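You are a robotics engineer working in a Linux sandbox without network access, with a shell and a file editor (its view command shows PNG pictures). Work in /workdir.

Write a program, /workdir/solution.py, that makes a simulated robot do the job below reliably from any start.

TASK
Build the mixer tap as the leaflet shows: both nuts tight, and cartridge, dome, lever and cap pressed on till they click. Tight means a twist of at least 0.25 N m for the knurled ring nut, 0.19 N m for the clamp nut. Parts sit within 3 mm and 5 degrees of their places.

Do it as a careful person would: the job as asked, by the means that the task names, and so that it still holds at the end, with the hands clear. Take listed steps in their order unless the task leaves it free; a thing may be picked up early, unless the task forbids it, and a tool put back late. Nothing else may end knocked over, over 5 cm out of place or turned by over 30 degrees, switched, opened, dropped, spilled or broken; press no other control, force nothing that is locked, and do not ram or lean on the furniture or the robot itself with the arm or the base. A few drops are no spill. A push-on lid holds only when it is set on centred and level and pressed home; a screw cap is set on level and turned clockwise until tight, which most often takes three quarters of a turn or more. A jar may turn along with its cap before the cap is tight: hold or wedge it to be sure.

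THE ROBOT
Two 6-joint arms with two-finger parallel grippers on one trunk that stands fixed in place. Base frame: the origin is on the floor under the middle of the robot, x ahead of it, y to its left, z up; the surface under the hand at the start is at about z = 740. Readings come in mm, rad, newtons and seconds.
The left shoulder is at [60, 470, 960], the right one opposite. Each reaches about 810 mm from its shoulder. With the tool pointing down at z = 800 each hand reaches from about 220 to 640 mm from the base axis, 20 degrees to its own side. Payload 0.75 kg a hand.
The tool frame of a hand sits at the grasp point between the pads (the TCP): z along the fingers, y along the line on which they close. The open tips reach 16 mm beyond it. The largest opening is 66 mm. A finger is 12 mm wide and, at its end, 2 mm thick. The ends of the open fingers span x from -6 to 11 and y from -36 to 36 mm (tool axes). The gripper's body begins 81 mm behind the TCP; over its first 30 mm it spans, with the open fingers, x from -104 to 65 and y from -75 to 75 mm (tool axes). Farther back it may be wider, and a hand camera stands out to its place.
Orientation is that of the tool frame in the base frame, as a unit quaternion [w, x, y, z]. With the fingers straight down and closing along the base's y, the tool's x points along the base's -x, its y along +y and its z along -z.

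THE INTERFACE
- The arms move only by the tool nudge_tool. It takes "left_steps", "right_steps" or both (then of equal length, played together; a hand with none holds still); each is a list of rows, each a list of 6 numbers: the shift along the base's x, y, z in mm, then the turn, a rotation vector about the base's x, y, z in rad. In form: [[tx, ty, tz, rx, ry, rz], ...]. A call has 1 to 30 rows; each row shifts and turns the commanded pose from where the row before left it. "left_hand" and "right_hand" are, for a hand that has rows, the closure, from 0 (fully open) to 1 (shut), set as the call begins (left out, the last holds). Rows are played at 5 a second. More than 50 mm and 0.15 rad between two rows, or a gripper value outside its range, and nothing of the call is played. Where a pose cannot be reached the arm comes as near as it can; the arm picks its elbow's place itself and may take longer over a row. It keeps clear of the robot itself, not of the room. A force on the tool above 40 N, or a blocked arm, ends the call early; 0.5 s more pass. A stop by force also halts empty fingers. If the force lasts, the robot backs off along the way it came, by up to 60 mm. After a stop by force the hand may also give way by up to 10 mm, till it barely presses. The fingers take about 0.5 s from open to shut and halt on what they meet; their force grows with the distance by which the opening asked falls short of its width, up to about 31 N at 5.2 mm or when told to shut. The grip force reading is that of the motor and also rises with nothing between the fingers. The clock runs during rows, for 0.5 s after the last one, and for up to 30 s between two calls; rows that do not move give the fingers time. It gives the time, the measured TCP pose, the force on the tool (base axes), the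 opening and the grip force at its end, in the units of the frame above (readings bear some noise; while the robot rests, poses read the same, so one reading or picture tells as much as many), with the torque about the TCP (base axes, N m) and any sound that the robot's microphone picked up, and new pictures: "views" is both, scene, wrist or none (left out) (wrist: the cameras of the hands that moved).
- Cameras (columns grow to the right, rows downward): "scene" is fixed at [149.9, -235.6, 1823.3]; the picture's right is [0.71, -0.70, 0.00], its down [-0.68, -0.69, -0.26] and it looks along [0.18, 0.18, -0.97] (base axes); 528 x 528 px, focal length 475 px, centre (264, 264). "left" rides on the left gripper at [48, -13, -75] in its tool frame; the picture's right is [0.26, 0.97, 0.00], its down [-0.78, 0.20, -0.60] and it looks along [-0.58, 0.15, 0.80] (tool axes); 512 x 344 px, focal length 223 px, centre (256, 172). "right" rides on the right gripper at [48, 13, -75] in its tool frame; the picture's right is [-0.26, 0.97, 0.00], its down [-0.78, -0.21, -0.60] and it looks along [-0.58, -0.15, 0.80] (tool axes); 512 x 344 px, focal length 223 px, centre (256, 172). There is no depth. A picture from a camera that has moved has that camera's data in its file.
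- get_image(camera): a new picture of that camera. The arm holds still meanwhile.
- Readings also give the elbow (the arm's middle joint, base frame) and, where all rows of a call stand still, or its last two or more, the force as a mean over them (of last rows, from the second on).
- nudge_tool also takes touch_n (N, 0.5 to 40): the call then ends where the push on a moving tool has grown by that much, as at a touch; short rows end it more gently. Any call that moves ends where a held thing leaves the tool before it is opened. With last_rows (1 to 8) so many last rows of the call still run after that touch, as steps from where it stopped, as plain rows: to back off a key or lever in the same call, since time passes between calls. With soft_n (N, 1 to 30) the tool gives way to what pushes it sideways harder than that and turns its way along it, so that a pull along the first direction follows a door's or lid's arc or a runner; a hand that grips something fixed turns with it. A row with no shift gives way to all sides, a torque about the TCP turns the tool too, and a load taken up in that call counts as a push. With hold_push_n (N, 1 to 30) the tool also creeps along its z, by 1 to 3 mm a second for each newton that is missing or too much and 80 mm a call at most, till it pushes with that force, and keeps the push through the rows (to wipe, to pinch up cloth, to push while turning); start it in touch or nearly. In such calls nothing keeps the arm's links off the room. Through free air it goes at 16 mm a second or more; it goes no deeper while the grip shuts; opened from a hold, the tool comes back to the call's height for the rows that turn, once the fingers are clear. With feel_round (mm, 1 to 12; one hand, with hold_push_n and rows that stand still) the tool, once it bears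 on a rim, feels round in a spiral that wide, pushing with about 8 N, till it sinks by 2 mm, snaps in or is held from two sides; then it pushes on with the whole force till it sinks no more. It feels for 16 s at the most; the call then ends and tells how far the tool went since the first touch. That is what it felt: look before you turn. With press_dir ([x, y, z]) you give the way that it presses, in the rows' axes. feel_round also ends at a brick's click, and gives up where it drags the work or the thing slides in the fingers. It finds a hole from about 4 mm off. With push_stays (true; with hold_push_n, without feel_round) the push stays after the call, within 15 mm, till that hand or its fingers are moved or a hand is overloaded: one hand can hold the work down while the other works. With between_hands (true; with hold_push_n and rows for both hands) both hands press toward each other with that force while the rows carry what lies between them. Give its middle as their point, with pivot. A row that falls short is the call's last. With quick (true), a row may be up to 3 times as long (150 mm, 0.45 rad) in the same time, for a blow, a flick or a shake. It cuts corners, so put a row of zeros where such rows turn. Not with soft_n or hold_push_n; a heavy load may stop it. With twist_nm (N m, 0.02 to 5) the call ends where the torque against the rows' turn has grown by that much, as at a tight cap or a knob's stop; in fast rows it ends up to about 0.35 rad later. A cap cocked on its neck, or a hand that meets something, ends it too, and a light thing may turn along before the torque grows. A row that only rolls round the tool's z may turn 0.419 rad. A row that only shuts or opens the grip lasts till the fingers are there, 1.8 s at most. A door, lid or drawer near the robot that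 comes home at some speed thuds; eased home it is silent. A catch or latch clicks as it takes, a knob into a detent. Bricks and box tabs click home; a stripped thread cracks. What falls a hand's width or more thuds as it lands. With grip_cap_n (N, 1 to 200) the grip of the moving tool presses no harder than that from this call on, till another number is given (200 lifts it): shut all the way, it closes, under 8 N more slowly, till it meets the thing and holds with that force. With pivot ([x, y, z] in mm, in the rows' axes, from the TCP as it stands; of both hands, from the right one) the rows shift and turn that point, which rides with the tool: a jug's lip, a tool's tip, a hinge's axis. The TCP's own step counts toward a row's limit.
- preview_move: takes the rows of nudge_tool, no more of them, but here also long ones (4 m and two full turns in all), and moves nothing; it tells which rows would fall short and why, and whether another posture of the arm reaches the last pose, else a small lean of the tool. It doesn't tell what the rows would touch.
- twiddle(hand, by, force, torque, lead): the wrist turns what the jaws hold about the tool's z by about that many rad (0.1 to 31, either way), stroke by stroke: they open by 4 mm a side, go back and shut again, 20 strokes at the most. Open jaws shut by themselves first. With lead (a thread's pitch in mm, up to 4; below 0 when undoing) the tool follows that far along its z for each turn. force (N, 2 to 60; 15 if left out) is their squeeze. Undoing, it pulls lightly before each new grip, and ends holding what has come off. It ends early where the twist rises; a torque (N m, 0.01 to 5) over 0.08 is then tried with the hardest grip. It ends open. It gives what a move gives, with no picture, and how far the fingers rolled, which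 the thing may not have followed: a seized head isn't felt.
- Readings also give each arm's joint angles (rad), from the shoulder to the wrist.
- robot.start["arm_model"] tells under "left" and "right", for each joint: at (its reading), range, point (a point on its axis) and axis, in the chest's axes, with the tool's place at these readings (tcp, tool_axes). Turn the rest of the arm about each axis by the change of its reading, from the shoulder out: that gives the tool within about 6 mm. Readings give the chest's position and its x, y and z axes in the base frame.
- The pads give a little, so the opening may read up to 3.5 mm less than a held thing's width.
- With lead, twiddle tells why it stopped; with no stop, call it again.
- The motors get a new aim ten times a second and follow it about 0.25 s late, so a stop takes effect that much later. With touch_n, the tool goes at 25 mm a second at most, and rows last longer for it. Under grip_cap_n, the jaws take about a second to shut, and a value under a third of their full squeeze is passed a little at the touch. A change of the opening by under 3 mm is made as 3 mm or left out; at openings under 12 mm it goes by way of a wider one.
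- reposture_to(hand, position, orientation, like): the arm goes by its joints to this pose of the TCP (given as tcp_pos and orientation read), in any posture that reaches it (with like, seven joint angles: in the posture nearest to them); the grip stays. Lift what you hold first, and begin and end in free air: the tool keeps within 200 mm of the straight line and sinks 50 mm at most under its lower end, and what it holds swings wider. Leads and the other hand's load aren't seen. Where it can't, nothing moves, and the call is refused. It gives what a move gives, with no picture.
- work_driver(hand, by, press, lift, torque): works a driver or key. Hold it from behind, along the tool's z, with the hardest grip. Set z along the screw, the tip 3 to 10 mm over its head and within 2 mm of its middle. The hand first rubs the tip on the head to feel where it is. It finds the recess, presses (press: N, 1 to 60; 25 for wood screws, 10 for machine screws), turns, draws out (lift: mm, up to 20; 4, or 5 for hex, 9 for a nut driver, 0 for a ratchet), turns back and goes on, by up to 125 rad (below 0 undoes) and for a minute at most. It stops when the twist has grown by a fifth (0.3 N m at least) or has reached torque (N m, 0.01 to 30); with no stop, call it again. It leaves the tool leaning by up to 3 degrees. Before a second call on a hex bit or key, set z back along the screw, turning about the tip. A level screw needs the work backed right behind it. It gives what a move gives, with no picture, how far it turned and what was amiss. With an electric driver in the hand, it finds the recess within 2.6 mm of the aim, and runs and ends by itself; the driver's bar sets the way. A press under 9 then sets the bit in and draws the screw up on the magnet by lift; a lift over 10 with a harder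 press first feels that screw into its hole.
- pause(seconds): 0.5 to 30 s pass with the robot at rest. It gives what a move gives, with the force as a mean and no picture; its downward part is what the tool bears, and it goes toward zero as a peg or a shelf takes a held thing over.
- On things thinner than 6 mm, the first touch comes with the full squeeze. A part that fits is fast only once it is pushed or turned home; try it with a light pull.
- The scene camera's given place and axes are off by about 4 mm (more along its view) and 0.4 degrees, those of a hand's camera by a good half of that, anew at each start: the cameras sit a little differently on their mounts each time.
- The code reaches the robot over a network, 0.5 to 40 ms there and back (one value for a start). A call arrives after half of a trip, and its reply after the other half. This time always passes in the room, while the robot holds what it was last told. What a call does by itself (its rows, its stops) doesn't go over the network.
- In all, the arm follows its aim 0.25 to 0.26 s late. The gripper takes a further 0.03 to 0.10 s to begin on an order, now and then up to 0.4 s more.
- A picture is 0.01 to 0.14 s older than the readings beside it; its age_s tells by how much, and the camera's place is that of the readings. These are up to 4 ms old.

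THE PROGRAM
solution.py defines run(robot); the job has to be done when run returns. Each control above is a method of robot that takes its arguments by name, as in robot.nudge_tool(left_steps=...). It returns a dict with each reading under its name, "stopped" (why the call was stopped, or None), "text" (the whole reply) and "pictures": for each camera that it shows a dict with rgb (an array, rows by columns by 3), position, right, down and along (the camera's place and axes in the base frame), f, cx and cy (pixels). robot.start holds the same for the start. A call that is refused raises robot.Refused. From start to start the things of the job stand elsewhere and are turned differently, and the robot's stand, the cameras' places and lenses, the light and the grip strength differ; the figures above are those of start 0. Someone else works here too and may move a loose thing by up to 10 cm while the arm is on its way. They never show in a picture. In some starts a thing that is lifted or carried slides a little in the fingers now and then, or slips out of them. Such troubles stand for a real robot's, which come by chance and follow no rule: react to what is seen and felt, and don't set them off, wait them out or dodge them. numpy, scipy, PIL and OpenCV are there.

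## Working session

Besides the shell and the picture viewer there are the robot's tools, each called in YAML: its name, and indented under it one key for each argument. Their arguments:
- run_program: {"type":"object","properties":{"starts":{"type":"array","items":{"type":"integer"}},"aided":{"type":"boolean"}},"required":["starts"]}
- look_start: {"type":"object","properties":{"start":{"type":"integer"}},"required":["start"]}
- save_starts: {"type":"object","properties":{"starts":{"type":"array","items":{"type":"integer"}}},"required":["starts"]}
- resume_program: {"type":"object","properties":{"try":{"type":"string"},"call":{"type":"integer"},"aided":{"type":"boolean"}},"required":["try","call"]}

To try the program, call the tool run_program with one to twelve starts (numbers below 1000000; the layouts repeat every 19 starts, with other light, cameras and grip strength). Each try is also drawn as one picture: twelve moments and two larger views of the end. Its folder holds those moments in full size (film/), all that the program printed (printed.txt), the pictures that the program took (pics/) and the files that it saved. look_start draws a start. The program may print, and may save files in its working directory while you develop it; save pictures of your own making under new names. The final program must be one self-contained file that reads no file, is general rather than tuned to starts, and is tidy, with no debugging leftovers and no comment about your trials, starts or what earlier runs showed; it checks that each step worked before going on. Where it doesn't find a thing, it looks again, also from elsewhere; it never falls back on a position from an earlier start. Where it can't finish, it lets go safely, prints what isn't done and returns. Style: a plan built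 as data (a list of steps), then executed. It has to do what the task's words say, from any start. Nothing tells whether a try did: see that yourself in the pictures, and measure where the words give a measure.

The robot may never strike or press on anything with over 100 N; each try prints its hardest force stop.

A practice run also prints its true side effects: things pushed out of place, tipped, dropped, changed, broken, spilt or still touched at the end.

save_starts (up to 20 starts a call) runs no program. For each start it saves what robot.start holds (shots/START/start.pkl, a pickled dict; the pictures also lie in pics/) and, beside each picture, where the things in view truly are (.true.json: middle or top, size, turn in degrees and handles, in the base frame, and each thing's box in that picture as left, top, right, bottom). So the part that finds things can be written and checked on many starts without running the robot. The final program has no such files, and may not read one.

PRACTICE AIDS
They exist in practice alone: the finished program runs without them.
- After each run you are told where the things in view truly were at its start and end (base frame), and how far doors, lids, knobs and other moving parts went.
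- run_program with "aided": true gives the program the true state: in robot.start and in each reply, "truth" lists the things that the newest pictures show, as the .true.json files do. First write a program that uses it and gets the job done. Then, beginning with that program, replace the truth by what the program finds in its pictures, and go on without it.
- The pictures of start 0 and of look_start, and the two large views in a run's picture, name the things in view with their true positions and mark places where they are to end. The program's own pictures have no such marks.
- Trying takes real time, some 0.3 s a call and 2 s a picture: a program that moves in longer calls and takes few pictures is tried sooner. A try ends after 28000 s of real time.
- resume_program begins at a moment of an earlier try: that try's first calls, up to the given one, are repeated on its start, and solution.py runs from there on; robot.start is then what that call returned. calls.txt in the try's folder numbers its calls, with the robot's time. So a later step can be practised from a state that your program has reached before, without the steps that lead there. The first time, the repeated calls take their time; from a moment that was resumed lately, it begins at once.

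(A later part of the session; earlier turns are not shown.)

View /workdir/runs/017_start12/snaps.png

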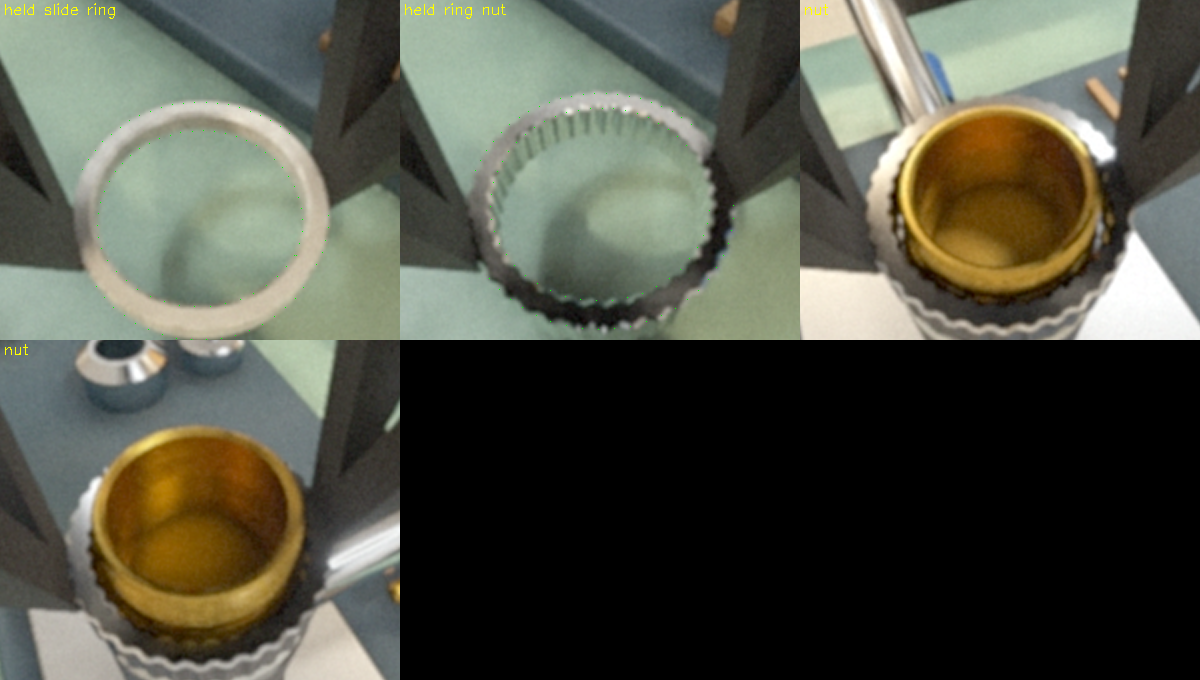

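```bash
cd /workdir; ls; wc -l src/*.py dev/*.py; cat solution.py
```

```text
dev
pics
runs
shots
solution.py
src
start0
tr.py
   93 src/a_base.py
  107 src/b_shapes.py
   49 src/c_models.py
  110 src/d_vision.py
   91 src/e_kin.py
   95 src/f_fit.py
  163 src/g_arm.py
  123 dev/ba.py
   55 dev/cal0.py
   71 dev/cal1.py
   51 dev/cal2.py
   37 dev/geo0.py
   20 dev/k0.py
   16 dev/k1.py
   13 dev/k2.py
   65 dev/lib0.py
   15 dev/mont.py
   11 dev/plot.py
    4 dev/src.py
   20 dev/tr.py
   60 dev/v0.py
  129 dev/x.py
 1398 total
import sys; sys.path.insert(0,'/workdir/dev')
from x import *
def twist(w,a,deg,n,**k):
    c=a.command; r=a.send([c+np.r_[0,0,0,0,0,np.radians(deg)*(i+1)/n] for i in range(n)]+[c+np.r_[0,0,0,0,0,np.radians(deg)]]*2,**k)
    print('   tw q5 %.1f lead %.2f'%(np.degrees(a.q[5]),np.degrees(a.command[5]-a.q[5])),'z %.2f'%where(w,a)[2],'F',a.force,'M',a.reply['right_torque'],'w',a.opening,extra(a.reply).replace('stops so far: 3, the hardest at 59 N',''))
def run(robot):
    w=resume(robot,'016_start12/m8'); a=w.R; L=w.L; T=w.T
    park(a); t=T['slide ring2']; relay(w,t,[255,20,740],-3,0)
    pick(w,a,t,2,60,200); over(w,a,134,45); thread(w,a,45,((120,124.5),(104,108.5))); lower(w,a,97); release(w,a,60); w.tell('slide ring')
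    park(a); t=T['ring nut']; relay(w,t,[255,20,740],3,-30)
    pick(w,a,t,3,60,200); over(w,a,134,170); w.mark('m9'); thread(w,a,170,((120,124.5),(104,125))); w.snap(a,'nut'); w.tell('ring nut'); w.mark('m10')
    for k in range(9): twist(w,a,30,4)
    w.snap(a,'nut'); w.tell('ring nut','spout'); w.mark('m11')
```

```bash
cd /workdir; cat src/a_base.py src/b_shapes.py src/c_models.py
```

```text
import itertools
import math
from dataclasses import dataclass

import cv2
import numpy as np
from scipy.spatial.transform import Rotation

X, Y, Z = np.eye(3)
DOWN = np.diag([-1.0, 1.0, -1.0])   # fingers straight down, closing along the base's y
HANDS = ("left", "right")


class Trouble(Exception):
    """A step did not work out."""


# ---------------------------------------------------------------- geometry

def turn(vector):
    return cv2.Rodrigues(np.asarray(vector, float))[0]


def turn_of(matrix):
    return Rotation.from_matrix(matrix).as_rotvec()


def about(axis, degrees):
    return turn(unit(axis) * math.radians(degrees))


def unit(v):
    v = np.asarray(v, float)
    return v / (np.linalg.norm(v, axis=-1, keepdims=True) + 1e-12)


def norm(v):
    return np.linalg.norm(v, axis=-1)


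def angle(a, b):
    return math.degrees(math.acos(np.clip(unit(a) @ unit(b), -1, 1)))


def bearing(v):
    return math.degrees(math.atan2(v[1], v[0]))


def wrap(degrees):
    return (degrees + 180) % 360 - 180


def swing(a, b):
    """The least rotation that takes direction a to direction b."""
    axis = np.cross(a, b)
    if norm(axis) < 1e-9:
        axis = np.cross(a, X if abs(unit(a)[0]) < 0.9 else Y)
    return about(axis, angle(a, b))


class Pose:
    """A place p (mm) and axes R; poses compose with @, and calling one maps points."""

    def __init__(self, p=(0, 0, 0), R=np.eye(3)):
        self.p, self.R = np.array(p, float), np.array(R, float)

    def __call__(self, points):
        return np.asarray(points, float) @ self.R.T + self.p

    def __matmul__(self, other):
        return Pose(self(other.p), self.R @ other.R)

    @property
    def inv(self):
        return Pose(-self.p @ self.R, self.R.T)

    @property
    def z(self):
        return self.R[:, 2]

    def shifted(self, shift):
        return Pose(self.p + shift, self.R)

    def turned(self, rotation, pivot=None):
        pivot = self.p if pivot is None else np.asarray(pivot, float)
        return Pose(rotation @ (self.p - pivot) + pivot, rotation @ self.R)

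    def toward(self, other, share):
        return Pose(self.p + (other.p - self.p) * share, turn(turn_of(other.R @ self.R.T) * share) @ self.R)

    def gap(self, other):
        """Distance (mm) and angle (degrees) to another pose."""
        return norm(other.p - self.p), math.degrees(norm(turn_of(other.R @ self.R.T)))


# ---------------------------------------------------------------- shapes

# How a surface differs in colour from what lies beside it; ANY takes an edge of either sense.
BRIGHT = unit([1, 1, 1])
DARK = -BRIGHT
RED = unit([1, -0.6, -0.4])
BRASS = unit([0.7, 0.15, -0.85])
BLUE = unit([-0.7, -0.15, 0.85])
WOOD = unit([1, 0.3, -0.4])
ANY = np.zeros(3)
IN, OUT, TOP, FOOT = -1, 1, 1, -1
SKYLINE, CREASE, FLANK = 0, 1, 2


def wire(centres, tangents, side, face, radius, tint, kind, step):
    """Samples of a rounded edge between two faces with the normals `side` and `face`."""
    rows = np.zeros((len(centres), 18))
    for k, part in enumerate((centres, tangents, side, face, tint)):
        rows[:, 3 * k:3 * k + 3] = part
    rows[:, 15:] = radius, kind, step
    return rows


def rim(r, z, side, face, tint, kind=SKYLINE, radius=0.0):
    """A circular edge about the z axis. A SKYLINE shows only as an outline, a CREASE always."""
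    t = np.linspace(0, 2 * np.pi, int(max(r * 2.2, 20)), endpoint=False)
    out = np.c_[np.cos(t), np.sin(t), 0 * t]
    centres = out * (r - side * radius) + Z * (z - face * radius)
    return [wire(centres, np.cross(Z, out), side * out, face * Z, radius, tint, kind, r * t[1])]


def line(a, b, side, face, tint, kind=SKYLINE, radius=0.0, step=3.0):
    a, b = np.array(a, float), np.array(b, float)
    count = max(2, round(norm(b - a) / step))
    centres = a + np.outer((np.arange(count) + 0.5) / count, b - a)
    if kind != FLANK:
        centres -= radius * (side + face)
    return [wire(centres, unit(b - a), side, face, radius, tint, kind, norm(b - a) / count)]


def flanks(a, b, r, tint):
    """The two straight outlines of a cylinder."""
    return line(a, b, 0 * X, 0 * X, tint, FLANK, r) + line(b, a, 0 * X, 0 * X, tint, FLANK, r)


def frame(low, high, tint, radius=0.0, step=3.0, top=SKYLINE, foot=True):
    """The level edges of a block."""
    wires = []
    for along, across in ((0, 1), (1, 0)):
        for side, edge in ((-1, low), (1, high)):
            for face, z, kind in [(TOP, high[2], top)] + foot * [(FOOT, low[2], SKYLINE)]:
                a, b = np.array([0, 0, z], float), np.array([0, 0, z], float)
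                a[across] = b[across] = edge[across]
                a[along], b[along] = low[along] + 1.5, high[along] - 1.5
                wires += line(a, b, side * np.eye(3)[across], face * Z, tint, kind, radius, step)
    return wires


class Shape:
    """The edges by which a thing is known, and the solids that it is made of.

    tubes are (inner radius, outer radius, foot, top) about the z axis, blocks (low, high corner).
    """

    def __init__(self, wires, tubes=(), blocks=()):
        self.wires = np.concatenate(wires)
        self.wire_of = np.concatenate([np.full(len(w), k) for k, w in enumerate(wires)])
        self.tubes, self.blocks = tubes, [np.array(b, float) for b in blocks]

    def hides(self, points, eye):
        """Which points (in this shape's frame) lie behind it, as seen from the eye."""
        ray = unit(eye - points) + 1e-9
        reach = norm(eye - points)
        hidden = np.zeros(len(points), bool)
        for inner, outer, foot, top in self.tubes:
            ends = (np.array([foot + 0.6, top - 0.6])[:, None] - points[:, 2]) / ray[:, 2]
            near, far = np.maximum(ends.min(0), 0.5), np.minimum(ends.max(0), reach)
            closest = -(points * ray)[:, :2].sum(1) / (ray[:, :2] ** 2).sum(1)
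            r = [norm(points[:, :2] + ray[:, :2] * t[:, None]) for t in (near, far, np.clip(closest, near, far))]
            hidden |= (near < far) & (r[2] < outer - 0.6) & (np.maximum(r[0], r[1]) > inner + 0.6)
        for low, high in self.blocks:
            ends = (np.array([low + 0.9, high - 0.9])[:, None] - points) / ray
            hidden |= np.maximum(ends.min(0).max(1), 0.5) < np.minimum(ends.max(0).min(1), reach)
        return hidden


def outline(wires, eye):
    """Where the wires show from the eye (or from many eyes): points, outward ways, and which show."""
    centre, tangent, side, face = (wires[:, 3 * k:3 * k + 3] for k in range(4))
    radius, kind = wires[:, 15:16], wires[:, 16]
    sight = eye[..., None, :] - centre
    out = unit(np.cross(tangent, sight))
    on_side, on_face = (sight * side).sum(-1) > 0, (sight * face).sum(-1) > 0
    skyline, crease = on_side != on_face, on_side & on_face & (kind == CREASE)
    way = np.where(crease[..., None], side, side + face)
    out = np.where((out * way).sum(-1, keepdims=True) < 0, -out, out)
    points = centre + radius * np.where(crease[..., None], 0.7 * (side + face), out)
    return points, out, skyline | crease | (kind == FLANK)


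@dataclass(eq=False)
class Thing:
    name: str
    shape: Shape
    pose: Pose


# ---------------------------------------------------------------- the board and the tap's parts
# Each part's frame has its origin in the middle of its foot and z up, as it sits on the tap.

TABLE_Z, BOARD_Z = 740.0, 756.0
BOARD_HALF = np.array([105.0, 340.0])
RACKS = ((-50, 125), (-50, 210), (50, 210))
RAILS = [((x - 34, y + dy - 3.5, 0), (x + 34, y + dy + 3.5, 7)) for x, y in RACKS for dy in (-12, 12)]
RESTS = [((46, -325, 0), (78, -293, 21)), ((-81, -301, 0), (-55, -283, 14))]
BOARD = Shape(frame((-105, -340, -16), (105, 340, 0), DARK, 2.5, 8)
              + sum((frame(*b, WOOD, 0.5) for b in RAILS + RESTS), []),
              blocks=RAILS + RESTS + [((-105, -340, -16), (105, 340, 0))])

SHAPES = {
    "body": Shape(frame((-60, -75, 0), (60, 75, 14), BRIGHT, 1.0, 5, CREASE, False)
                  + flanks((0, 0, 16), (0, 0, 100), 22, BRASS)
                  + rim(17.7, 127.6, IN, TOP, ANY, CREASE) + rim(20.2, 127.6, OUT, TOP, BRASS),
                  [(0, 22, 14, 112), (17.7, 20.2, 112, 128)], [((-60, -75, 0), (60, 75, 14))]),
    "base seal": Shape(rim(28, 5, OUT, TOP, DARK, radius=0.8) + rim(28, 0, OUT, FOOT, DARK, radius=0.8)
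                       + rim(23, 5, IN, TOP, DARK, radius=1.2) + rim(23, 0, IN, FOOT, DARK, radius=1.2), [(23, 28, 0, 5)]),
    "base ring": Shape(rim(22.7, 12, IN, TOP, BRIGHT, CREASE) + rim(29.5, 10, OUT, TOP, BRIGHT, CREASE),
                       [(22.7, 29.5, 0, 10), (22.7, 27, 10, 12)]),
    "slide ring": Shape(rim(27.5, 7, OUT, TOP, BRIGHT) + rim(27.4, 0.2, OUT, FOOT, BRIGHT)
                        + rim(23, 6.7, IN, TOP, BRIGHT) + rim(23.1, 0.8, IN, FOOT, BRIGHT), [(23, 27.5, 0, 7)]),
    "spout": Shape(rim(22.6, 55.5, IN, TOP, BRIGHT, CREASE) + rim(28, 55.7, OUT, TOP, BRIGHT, CREASE)
                   + flanks((-35, 0, 31), (-90, 0, 38), 10, ANY) + flanks((-90, 0, 38), (-140, 0, 44), 10, ANY) + flanks((-140, 0, 44), (-195, 0, 51), 10, ANY),
                   [(22.6, 28, 0, 56)], [((-200, -9, 40), (-115, 9, 56)), ((-115, -9, 27), (-28, 9, 44))]),
    "ring nut": Shape(rim(23, 11.7, IN, TOP, BRIGHT, CREASE) + rim(27.9, 11.7, OUT, TOP, BRIGHT, CREASE),
                      [(23, 27.9, 0, 12)]),
    "cartridge": Shape(flanks((0, 0, 2), (0, 0, 36), 17.5, BLUE) + rim(17.5, 0.5, OUT, FOOT, BLUE, radius=1)
                       + rim(17.5, 36.8, OUT, TOP, BLUE, radius=1) + rim(12, 49.7, OUT, TOP, BRIGHT, radius=1)
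                       + flanks((0, 0, 40), (0, 0, 49), 12, BRIGHT)
                       + flanks((0, 0, 53), (0, 0, 67), 4.4, BRASS) + rim(4.4, 68.5, OUT, TOP, BRASS),
                       [(0, 17.5, 0, 38), (0, 12, 38, 50.5), (0, 4.4, 50.5, 69)]),
    "clamp nut": Shape(rim(24.7, 20.3, OUT, TOP, BRASS, CREASE, 1) + rim(12.3, 21, IN, TOP, BRASS, CREASE),
                       [(21, 24.5, 0, 18), (12.3, 24.5, 18, 21)]),
    "limiter ring": Shape(rim(16, 8, OUT, TOP, RED) + rim(15.7, 0, OUT, FOOT, RED)
                          + rim(12.3, 8, IN, TOP, RED) + rim(12.7, 0.6, IN, FOOT, RED), [(12.4, 16, 0, 8)]),
    "dome": Shape(rim(16.4, 32, IN, TOP, BRIGHT, CREASE) + rim(28, 24.8, OUT, TOP, BRIGHT, CREASE),
                  [(25, 28, 0, 25), (16.4, 23, 25, 28), (16.4, 20, 28, 32)]),
    "lever": Shape(rim(21.9, 19.5, OUT, TOP, BRIGHT, CREASE) + rim(7.8, 25.7, OUT, TOP, ANY, CREASE)
                   + line((-25, 9, 19.6), (-108, 9, 19.6), Y, Z, BRIGHT, CREASE)
                   + line((-25, -9, 19.6), (-108, -9, 19.6), -Y, Z, BRIGHT, CREASE)
                   + line((-110, -8, 19.6), (-110, 8, 19.6), -X, Z, BRIGHT, CREASE),
                   [(0, 22, 0, 20), (0, 7.8, 20, 27)], [((-110, -9, 14), (-20, 9, 20))]),
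    "cap": Shape(rim(12.1, 10.2, OUT, TOP, ANY, radius=1) + rim(12, 0, OUT, FOOT, ANY)
                 + flanks((0, 0, 1), (0, 0, 9), 12, ANY), [(0, 12, 0, 10.5)]),
}
```

```bash
cd /workdir; cat src/d_vision.py src/e_kin.py src/f_fit.py
```

```text
# ---------------------------------------------------------------- pictures and edges

# One finger in the tool frame, y counted outward from its pad: the blade and the bulge behind it.
FINGER_HULLS = [
    np.array([(x, y, z) for x, z, deep in ((5, 17, 3), (-6, 17, 3), (-28, -53, 27), (12, -29, 27)) for y in (0, deep)], float),
    np.array([(x, y, z) for x, z in ((12, -29), (20, -35), (23, -44), (23, -60), (10, -70), (-28, -53), (-28, -74))
              for y in (0, 27)], float)]


@dataclass
class Edges:
    """Points of a model, and the edges in a picture that they were matched with."""
    points: np.ndarray
    normals: np.ndarray
    targets: np.ndarray
    weights: np.ndarray
    strengths: np.ndarray
    rows: np.ndarray
    sought: float       # the weight of all points that should have shown


class Picture:
    def __init__(self, data):
        self.rgb = data["rgb"]
        self.image = cv2.GaussianBlur(self.rgb.astype(np.float32), (0, 0), 0.7)
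        self.f, self.centre = data["f"], np.array([data["cx"], data["cy"]]) - 0.5
        axes = Rotation.from_matrix(np.c_[data["right"], data["down"], data["along"]]).as_matrix()
        self.camera = self.given = Pose(data["position"], axes)
        self.free = np.ones(self.rgb.shape[:2], np.uint8)

    def mask_fingers(self, tool, opening):
        self.free[:] = 1
        for side, hull in itertools.product((1, -1), FINGER_HULLS):
            corners = self.project(tool((hull + Y * opening / 2) * [1, side, 1]))
            cv2.fillConvexPoly(self.free, cv2.convexHull(corners.astype(np.int32)), 0)
        self.free = cv2.erode(self.free, np.ones((7, 7), np.uint8))

    def project(self, points):
        d = (points - self.camera.p) @ self.camera.R
        return np.clip(self.centre + self.f * d[..., :2] / np.maximum(d[..., 2:], 1e-3), -3000, 3000)

    def sample(self, pixels, image=None):
        """The image's values at any array of pixel places."""
        image = self.image if image is None else image
        flat = pixels.reshape(-1, 2).astype(np.float32)
        padded = np.zeros((len(flat) // 512 + 1, 512, 2), np.float32)
        padded.reshape(-1, 2)[:len(flat)] = flat
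        values = cv2.remap(image, padded, None, cv2.INTER_LINEAR, borderMode=cv2.BORDER_CONSTANT)
        return values.reshape(-1, *image.shape[2:])[:len(flat)].reshape(pixels.shape[:-1] + image.shape[2:])

    def shows(self, pixels):
        inside = np.all((pixels > 3) & (pixels < np.array(self.free.shape[::-1]) - 4), axis=-1)
        return inside & (self.sample(pixels, self.free) > 0)

    def slopes(self, blur):
        """How each colour's logarithm changes per pixel, to the right and downward."""
        image = cv2.GaussianBlur(np.log(self.image + 12), (0, 0), blur)
        return [cv2.Sobel(image, cv2.CV_32F, *way, scale=1 / 8) * self.free[..., None] for way in ((1, 0), (0, 1))]

    def rise(self, slopes, pixels, normals, tints):
        """How steeply the picture takes on the tints, going inward across an outline."""
        slope = -sum(self.sample(pixels, slopes[k]) * normals[..., k:k + 1] for k in (0, 1))
        return np.where(norm(tints) > 0, (slope * tints).sum(-1), norm(slope))

    def expect(self, thing, others=()):
        """The visible pieces of a thing's outline: points, pixels, ways out and along, weights, rows of its wires."""
        wires, eye = thing.shape.wires, thing.pose.inv(self.camera.p)
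        points, out, shown = outline(wires, eye)
        rows = np.flatnonzero(shown & self.shows(self.project(thing.pose(points))))
        rows = rows[~thing.shape.hides(points[rows] + out[rows] * 0.5, eye)]
        points, out = thing.pose(points), out @ thing.pose.R.T
        for other in others:
            if other is not thing and len(rows):
                back = other.pose.inv
                rows = rows[~other.shape.hides(back(points[rows] + out[rows]), back(self.camera.p))]
        points, out, wires = points[rows], out[rows], wires[rows]
        pixels = self.project(points)
        along = self.project(points + wires[:, 3:6] @ thing.pose.R.T * 0.1) - pixels
        weights = np.minimum(norm(along) * 10 * wires[:, 17] / 5, 1)
        along = unit(along)
        normals = along[:, ::-1] * [1, -1]
        normals *= np.sign(((self.project(points + out * 0.1) - pixels) * normals).sum(1, keepdims=True))
        return points, pixels, normals, along, weights, rows

    def match(self, thing, span, others=()):
        """Seeks, within span pixels across each visible piece of a thing's outline, the best edge."""
        points, pixels, normals, along, weights, rows = self.expect(thing, others)
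        steps, wires = np.arange(-span - 1, span + 1.1, 0.5), thing.shape.wires[rows]
        grid = pixels[:, None] + normals[:, None] * steps[:, None]
        profile = sum(self.sample(grid + along[:, None] * k) for k in (-1.5, 0, 1.5)) / 3
        slope, steps, tint = profile[:, :-2] - profile[:, 2:], steps[1:-1], wires[:, None, 12:15]
        rise = np.where(norm(tint) > 0, (slope * tint).sum(2), norm(slope))
        peak = (rise[:, 1:-1] >= rise[:, :-2]) & (rise[:, 1:-1] > rise[:, 2:])
        merit = rise[:, 1:-1] * peak * np.exp(-(steps[1:-1] / span) ** 2)
        best, each = merit.argmax(1) + 1, np.arange(len(rows))
        before, at, after = (rise[each, best + k] for k in (-1, 0, 1))
        offset = steps[best] + np.clip(0.25 * (before - after) / np.minimum(before - 2 * at + after, -1e-6), -0.5, 0.5)
        targets = pixels + normals * offset[:, None]
        good = (merit[each, best - 1] > 0) & (at > 3.5) & self.shows(targets)
        trust = weights * at ** 2 / (at ** 2 + 36)
        return Edges(points[good], normals[good], targets[good], trust[good], at[good], rows[good], weights.sum())

    def misfit(self, points, edges, scale):
        """The edges' distances from the points (pixels), their robust weights, and the pixels per mm of shift."""
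        miss = ((edges.targets - self.project(points)) * edges.normals).sum(1)
        d = (points - self.camera.p) @ self.camera.R
        pull = self.f / d[:, 2:] * np.c_[edges.normals, -(edges.normals * d[:, :2]).sum(1) / d[:, 2]]
        return miss, edges.weights * 0.3 / (scale ** 2 + miss ** 2), pull @ self.camera.R.T


# ---------------------------------------------------------------- kinematics

class Linkage:
    """An arm as its motors see it. Angles: azimuth, upper arm from upright, elbow, forearm roll, wrist pitch, roll."""

    REAL = [0, 1, 3, 4, 5, 6]

    def __init__(self, model, chest):
        points, axes = np.array(model["point"]), np.array(model["axis"])
        self.shoulder = points[1] + chest
        self.upper, self.fore, self.hand = (norm(b - a) for a, b in
                                            ((points[1], points[3]), (points[3], points[5]), (points[5], model["tcp"])))
        mirror = np.sign(axes[0, 2])
        self.signs = np.array([mirror, 1, 1, mirror, 1, mirror])
        crank = math.radians(angle(Z, points[3] - points[1])) - model["at"][1]
        self.zeros = np.array([0, crank, -crank, 0, 0, 0])
        self.limits = np.sort([self.angles(side) for side in np.array(model["range"]).T], axis=0)

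    def angles(self, readings):
        return np.array(readings)[self.REAL] * self.signs + self.zeros

    def chain(self, q):
        """Each joint's axis and a point on it, and the tool's pose."""
        R, p, axes, points = np.eye(3), self.shoulder, [], []
        for axis, value, length in zip((Z, Y, Y, Z, Y, Z), q, (0, self.upper, self.fore, 0, self.hand, 0)):
            axes.append(R @ axis)
            points.append(p)
            R = R @ turn(axis * value)
            p = p + R[:, 2] * length
        return np.array(axes), np.array(points), Pose(p, R)

    def stretch(self, pose):
        """How far the wrist is from the shoulder, short of the arm's full length (mm, below 0 out of reach)."""
        return self.upper + self.fore - norm(pose.p - self.hand * pose.z - self.shoulder)

    def solve(self, pose):
        """The angles for a pose, with the elbow up and the wrist not flipped."""
        x, y, z = pose.p - self.hand * pose.z - self.shoulder
        d = min(math.hypot(x, y, z), self.upper + self.fore - 1e-3)
        azimuth, lean = math.atan2(y, x), math.atan2(math.hypot(x, y), z)
        at_shoulder, at_wrist = (math.acos(np.clip((a * a + d * d - b * b) / (2 * a * d), -1, 1))
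                                 for a, b in ((self.upper, self.fore), (self.fore, self.upper)))
        M = (turn(Z * azimuth) @ turn(Y * (lean + at_wrist))).T @ pose.R
        return np.array([azimuth, lean - at_shoulder, at_shoulder + at_wrist, math.atan2(M[1, 2], M[0, 2]),
                         math.acos(np.clip(M[2, 2], -1, 1)), math.atan2(M[2, 1], -M[2, 0])])

    def jacobian(self, q):
        axes, points, tool = self.chain(q)
        return np.c_[np.cross(axes, tool.p - points), axes].T


class Calibration:
    """How the true arm differs from its readings: joint zeros, the seat of its base, the seat of its camera."""

    SPREAD = np.r_[np.radians([0.8, 0.6, 0.7, 2.5, 2, 2.8]), 12, 12, 3, np.radians([0.5] * 2), 2.5, 2.5, 4, np.radians([0.2] * 3)]

    def __init__(self, linkage):
        self.linkage = linkage
        self.values = np.zeros(len(self.SPREAD))

    def correction(self, q):
        """Takes what is read at the angles q to where it truly is."""
        axes, points, _ = self.linkage.chain(q)
        fix = Pose()
        for axis, point, zero in zip(axes[::-1], points[::-1], self.values[5::-1]):
            fix = fix.turned(turn(axis * zero), point)
        return fix.turned(turn([*self.values[9:11], 0]), self.linkage.shoulder).shifted(self.values[6:9])

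    def true(self, read):
        return self.correction(self.linkage.solve(read)) @ read

    def angles(self, true):
        """The readings at which the tool is truly at this pose."""
        seat = Pose().turned(turn([*self.values[9:11], 0]), self.linkage.shoulder).shifted(self.values[6:9])
        return self.linkage.solve(seat.inv @ true) - self.values[:6]

    def place(self, picture):
        """Puts a hand camera's picture where it was truly taken."""
        fix = self.correction(picture.angles)
        picture.camera = fix @ picture.given @ Pose(self.values[11:14], turn(self.values[14:]))
        picture.tool = fix @ picture.read

    def slopes(self, picture, points, pull):
        """How the points' pixels follow each value."""
        axes, pivots, _ = self.linkage.chain(picture.angles + self.values[:6])
        camera = picture.camera
        joints = [(pull * np.cross(axis, points - pivot)).sum(1) for axis, pivot in zip(axes, pivots)]
        arm = np.c_[np.transpose(joints), pull, np.cross(points - self.linkage.shoulder, pull)[:, :2]]
        return -np.c_[arm, pull @ camera.R, np.cross(points - camera.p, pull) @ camera.R]


# ---------------------------------------------------------------- fitting models to pictures

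ON_A_SURFACE = (15, 15, 0.3, 0.2, 0.2, 15)      # how far a pose may be off: x, y, z in mm, turns about them in degrees


def stiffness(spread):
    return np.diag(1 / np.r_[spread[:3], np.radians(spread[3:])] ** 2)


def nudged(pose, step):
    return Pose(pose.p + step[:3], turn(step[3:]) @ pose.R)


def offset(pose, origin):
    return np.r_[pose.p - origin.p, turn_of(pose.R @ origin.R.T)]


def agreement(picture, edges, within=0.9):
    """The weight of the matched edges that lie on the model's outline."""
    miss = picture.misfit(edges.points, edges, 1)[0]
    return (edges.weights * np.exp(-(miss / within) ** 4)).sum()


def fit(thing, pictures, spread, spans=(6, 4, 3, 2), others=(), guess=None):
    """Moves a thing onto its edges in the pictures. Returns the share of its outline that was found there."""
    guess = thing.pose if guess is None else guess
    prior = spread if np.ndim(spread) == 2 else stiffness(spread)
    for span in spans:
        matched, back = [(p, p.match(thing, span, others)) for p in pictures], thing.pose.inv
        local = [back(edges.points) for _, edges in matched]
        for _ in range(3):
            normal, push = prior.copy(), -prior @ offset(thing.pose, guess)
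            for (picture, edges), points in zip(matched, local):
                edges.points = thing.pose(points)
                miss, weight, pull = picture.misfit(edges.points, edges, max(0.4, span * 0.2))
                slopes = np.c_[pull, np.cross(edges.points - thing.pose.p, pull)]
                normal += slopes.T @ (slopes * weight[:, None])
                push += slopes.T @ (weight * miss)
            thing.pose = nudged(thing.pose, np.linalg.solve(normal, push))
    for (_, edges), points in zip(matched, local):
        edges.points = thing.pose(points)
    return sum(agreement(*m) for m in matched) / (sum(edges.sought for _, edges in matched) + 3)


def calibrate(calibration, pictures, fixed, loose, spans):
    """Adjusts a calibration, and the loose things with it, till the pictures' edges fit. Returns the share that does."""
    count, things = len(calibration.values), fixed + loose
    guesses, size = [thing.pose for thing in loose], len(calibration.values) + 6 * len(loose)
    slots = {thing: slice(count + 6 * k, count + 6 * k + 6) for k, thing in enumerate(loose)}
    for span in spans:
        matched = [(p, t, p.match(t, span, things)) for p in pictures for t in things]
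        local = [thing.pose.inv(edges.points) for _, thing, edges in matched]
        for _ in range(3):
            normal, push = np.zeros((size, size)), np.zeros(size)
            normal[:count, :count] = np.diag(calibration.SPREAD ** -2.0)
            push[:count] = -calibration.values / calibration.SPREAD ** 2
            for (thing, slot), guess in zip(slots.items(), guesses):
                normal[slot, slot] = stiffness(ON_A_SURFACE)
                push[slot] = -normal[slot, slot] @ offset(thing.pose, guess)
            for (picture, thing, edges), points in zip(matched, local):
                edges.points = thing.pose(points)
                miss, weight, pull = picture.misfit(edges.points, edges, max(0.4, span * 0.2))
                slopes = np.zeros((len(miss), size))
                slopes[:, :count] = calibration.slopes(picture, edges.points, pull)
                if thing in slots:
                    slopes[:, slots[thing]] = np.c_[pull, np.cross(edges.points - thing.pose.p, pull)]
                normal += slopes.T @ (slopes * weight[:, None])
                push += slopes.T @ (weight * miss)
            step = np.linalg.solve(normal, push)
            calibration.values = calibration.values + step[:count]
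            for thing, slot in slots.items():
                thing.pose = nudged(thing.pose, step[slot])
            for picture in pictures:
                calibration.place(picture)
    return sum(agreement(p, edges) for p, _, edges in matched) / (sum(edges.sought for *_, edges in matched) + 3)


def rough_calibration(calibration, pictures, things):
    """Tries the wrist's joint zeros on a grid, for the best fit of the things' outlines in blurred pictures."""
    steps = np.arange(-7.5, 7.6, 1.5)
    zeros = np.radians(list(itertools.product(steps, steps, steps[1:-1] * 1.3)))
    scores = -0.5 * ((zeros / calibration.SPREAD[3:6]) ** 2).sum(1) * 0.1
    for picture in pictures:
        axes, pivots, _ = calibration.linkage.chain(picture.angles)
        turns, slope = Rotation.from_rotvec(zeros @ axes[3:]).as_matrix(), picture.slopes(3.0)
        for thing in things:
            points, _, normals, _, weights, rows = picture.expect(thing)
            moved = np.einsum("nj,hjk->hnk", points - pivots[4], turns) + pivots[4]
            rise = picture.rise(slope, picture.project(moved), normals, thing.shape.wires[rows, 12:15])
            scores += (np.clip(rise * 25, 0, 1) * weights).sum(1)
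    calibration.values[3:6] = zeros[scores.argmax()]
    for picture in pictures:
        calibration.place(picture)
```

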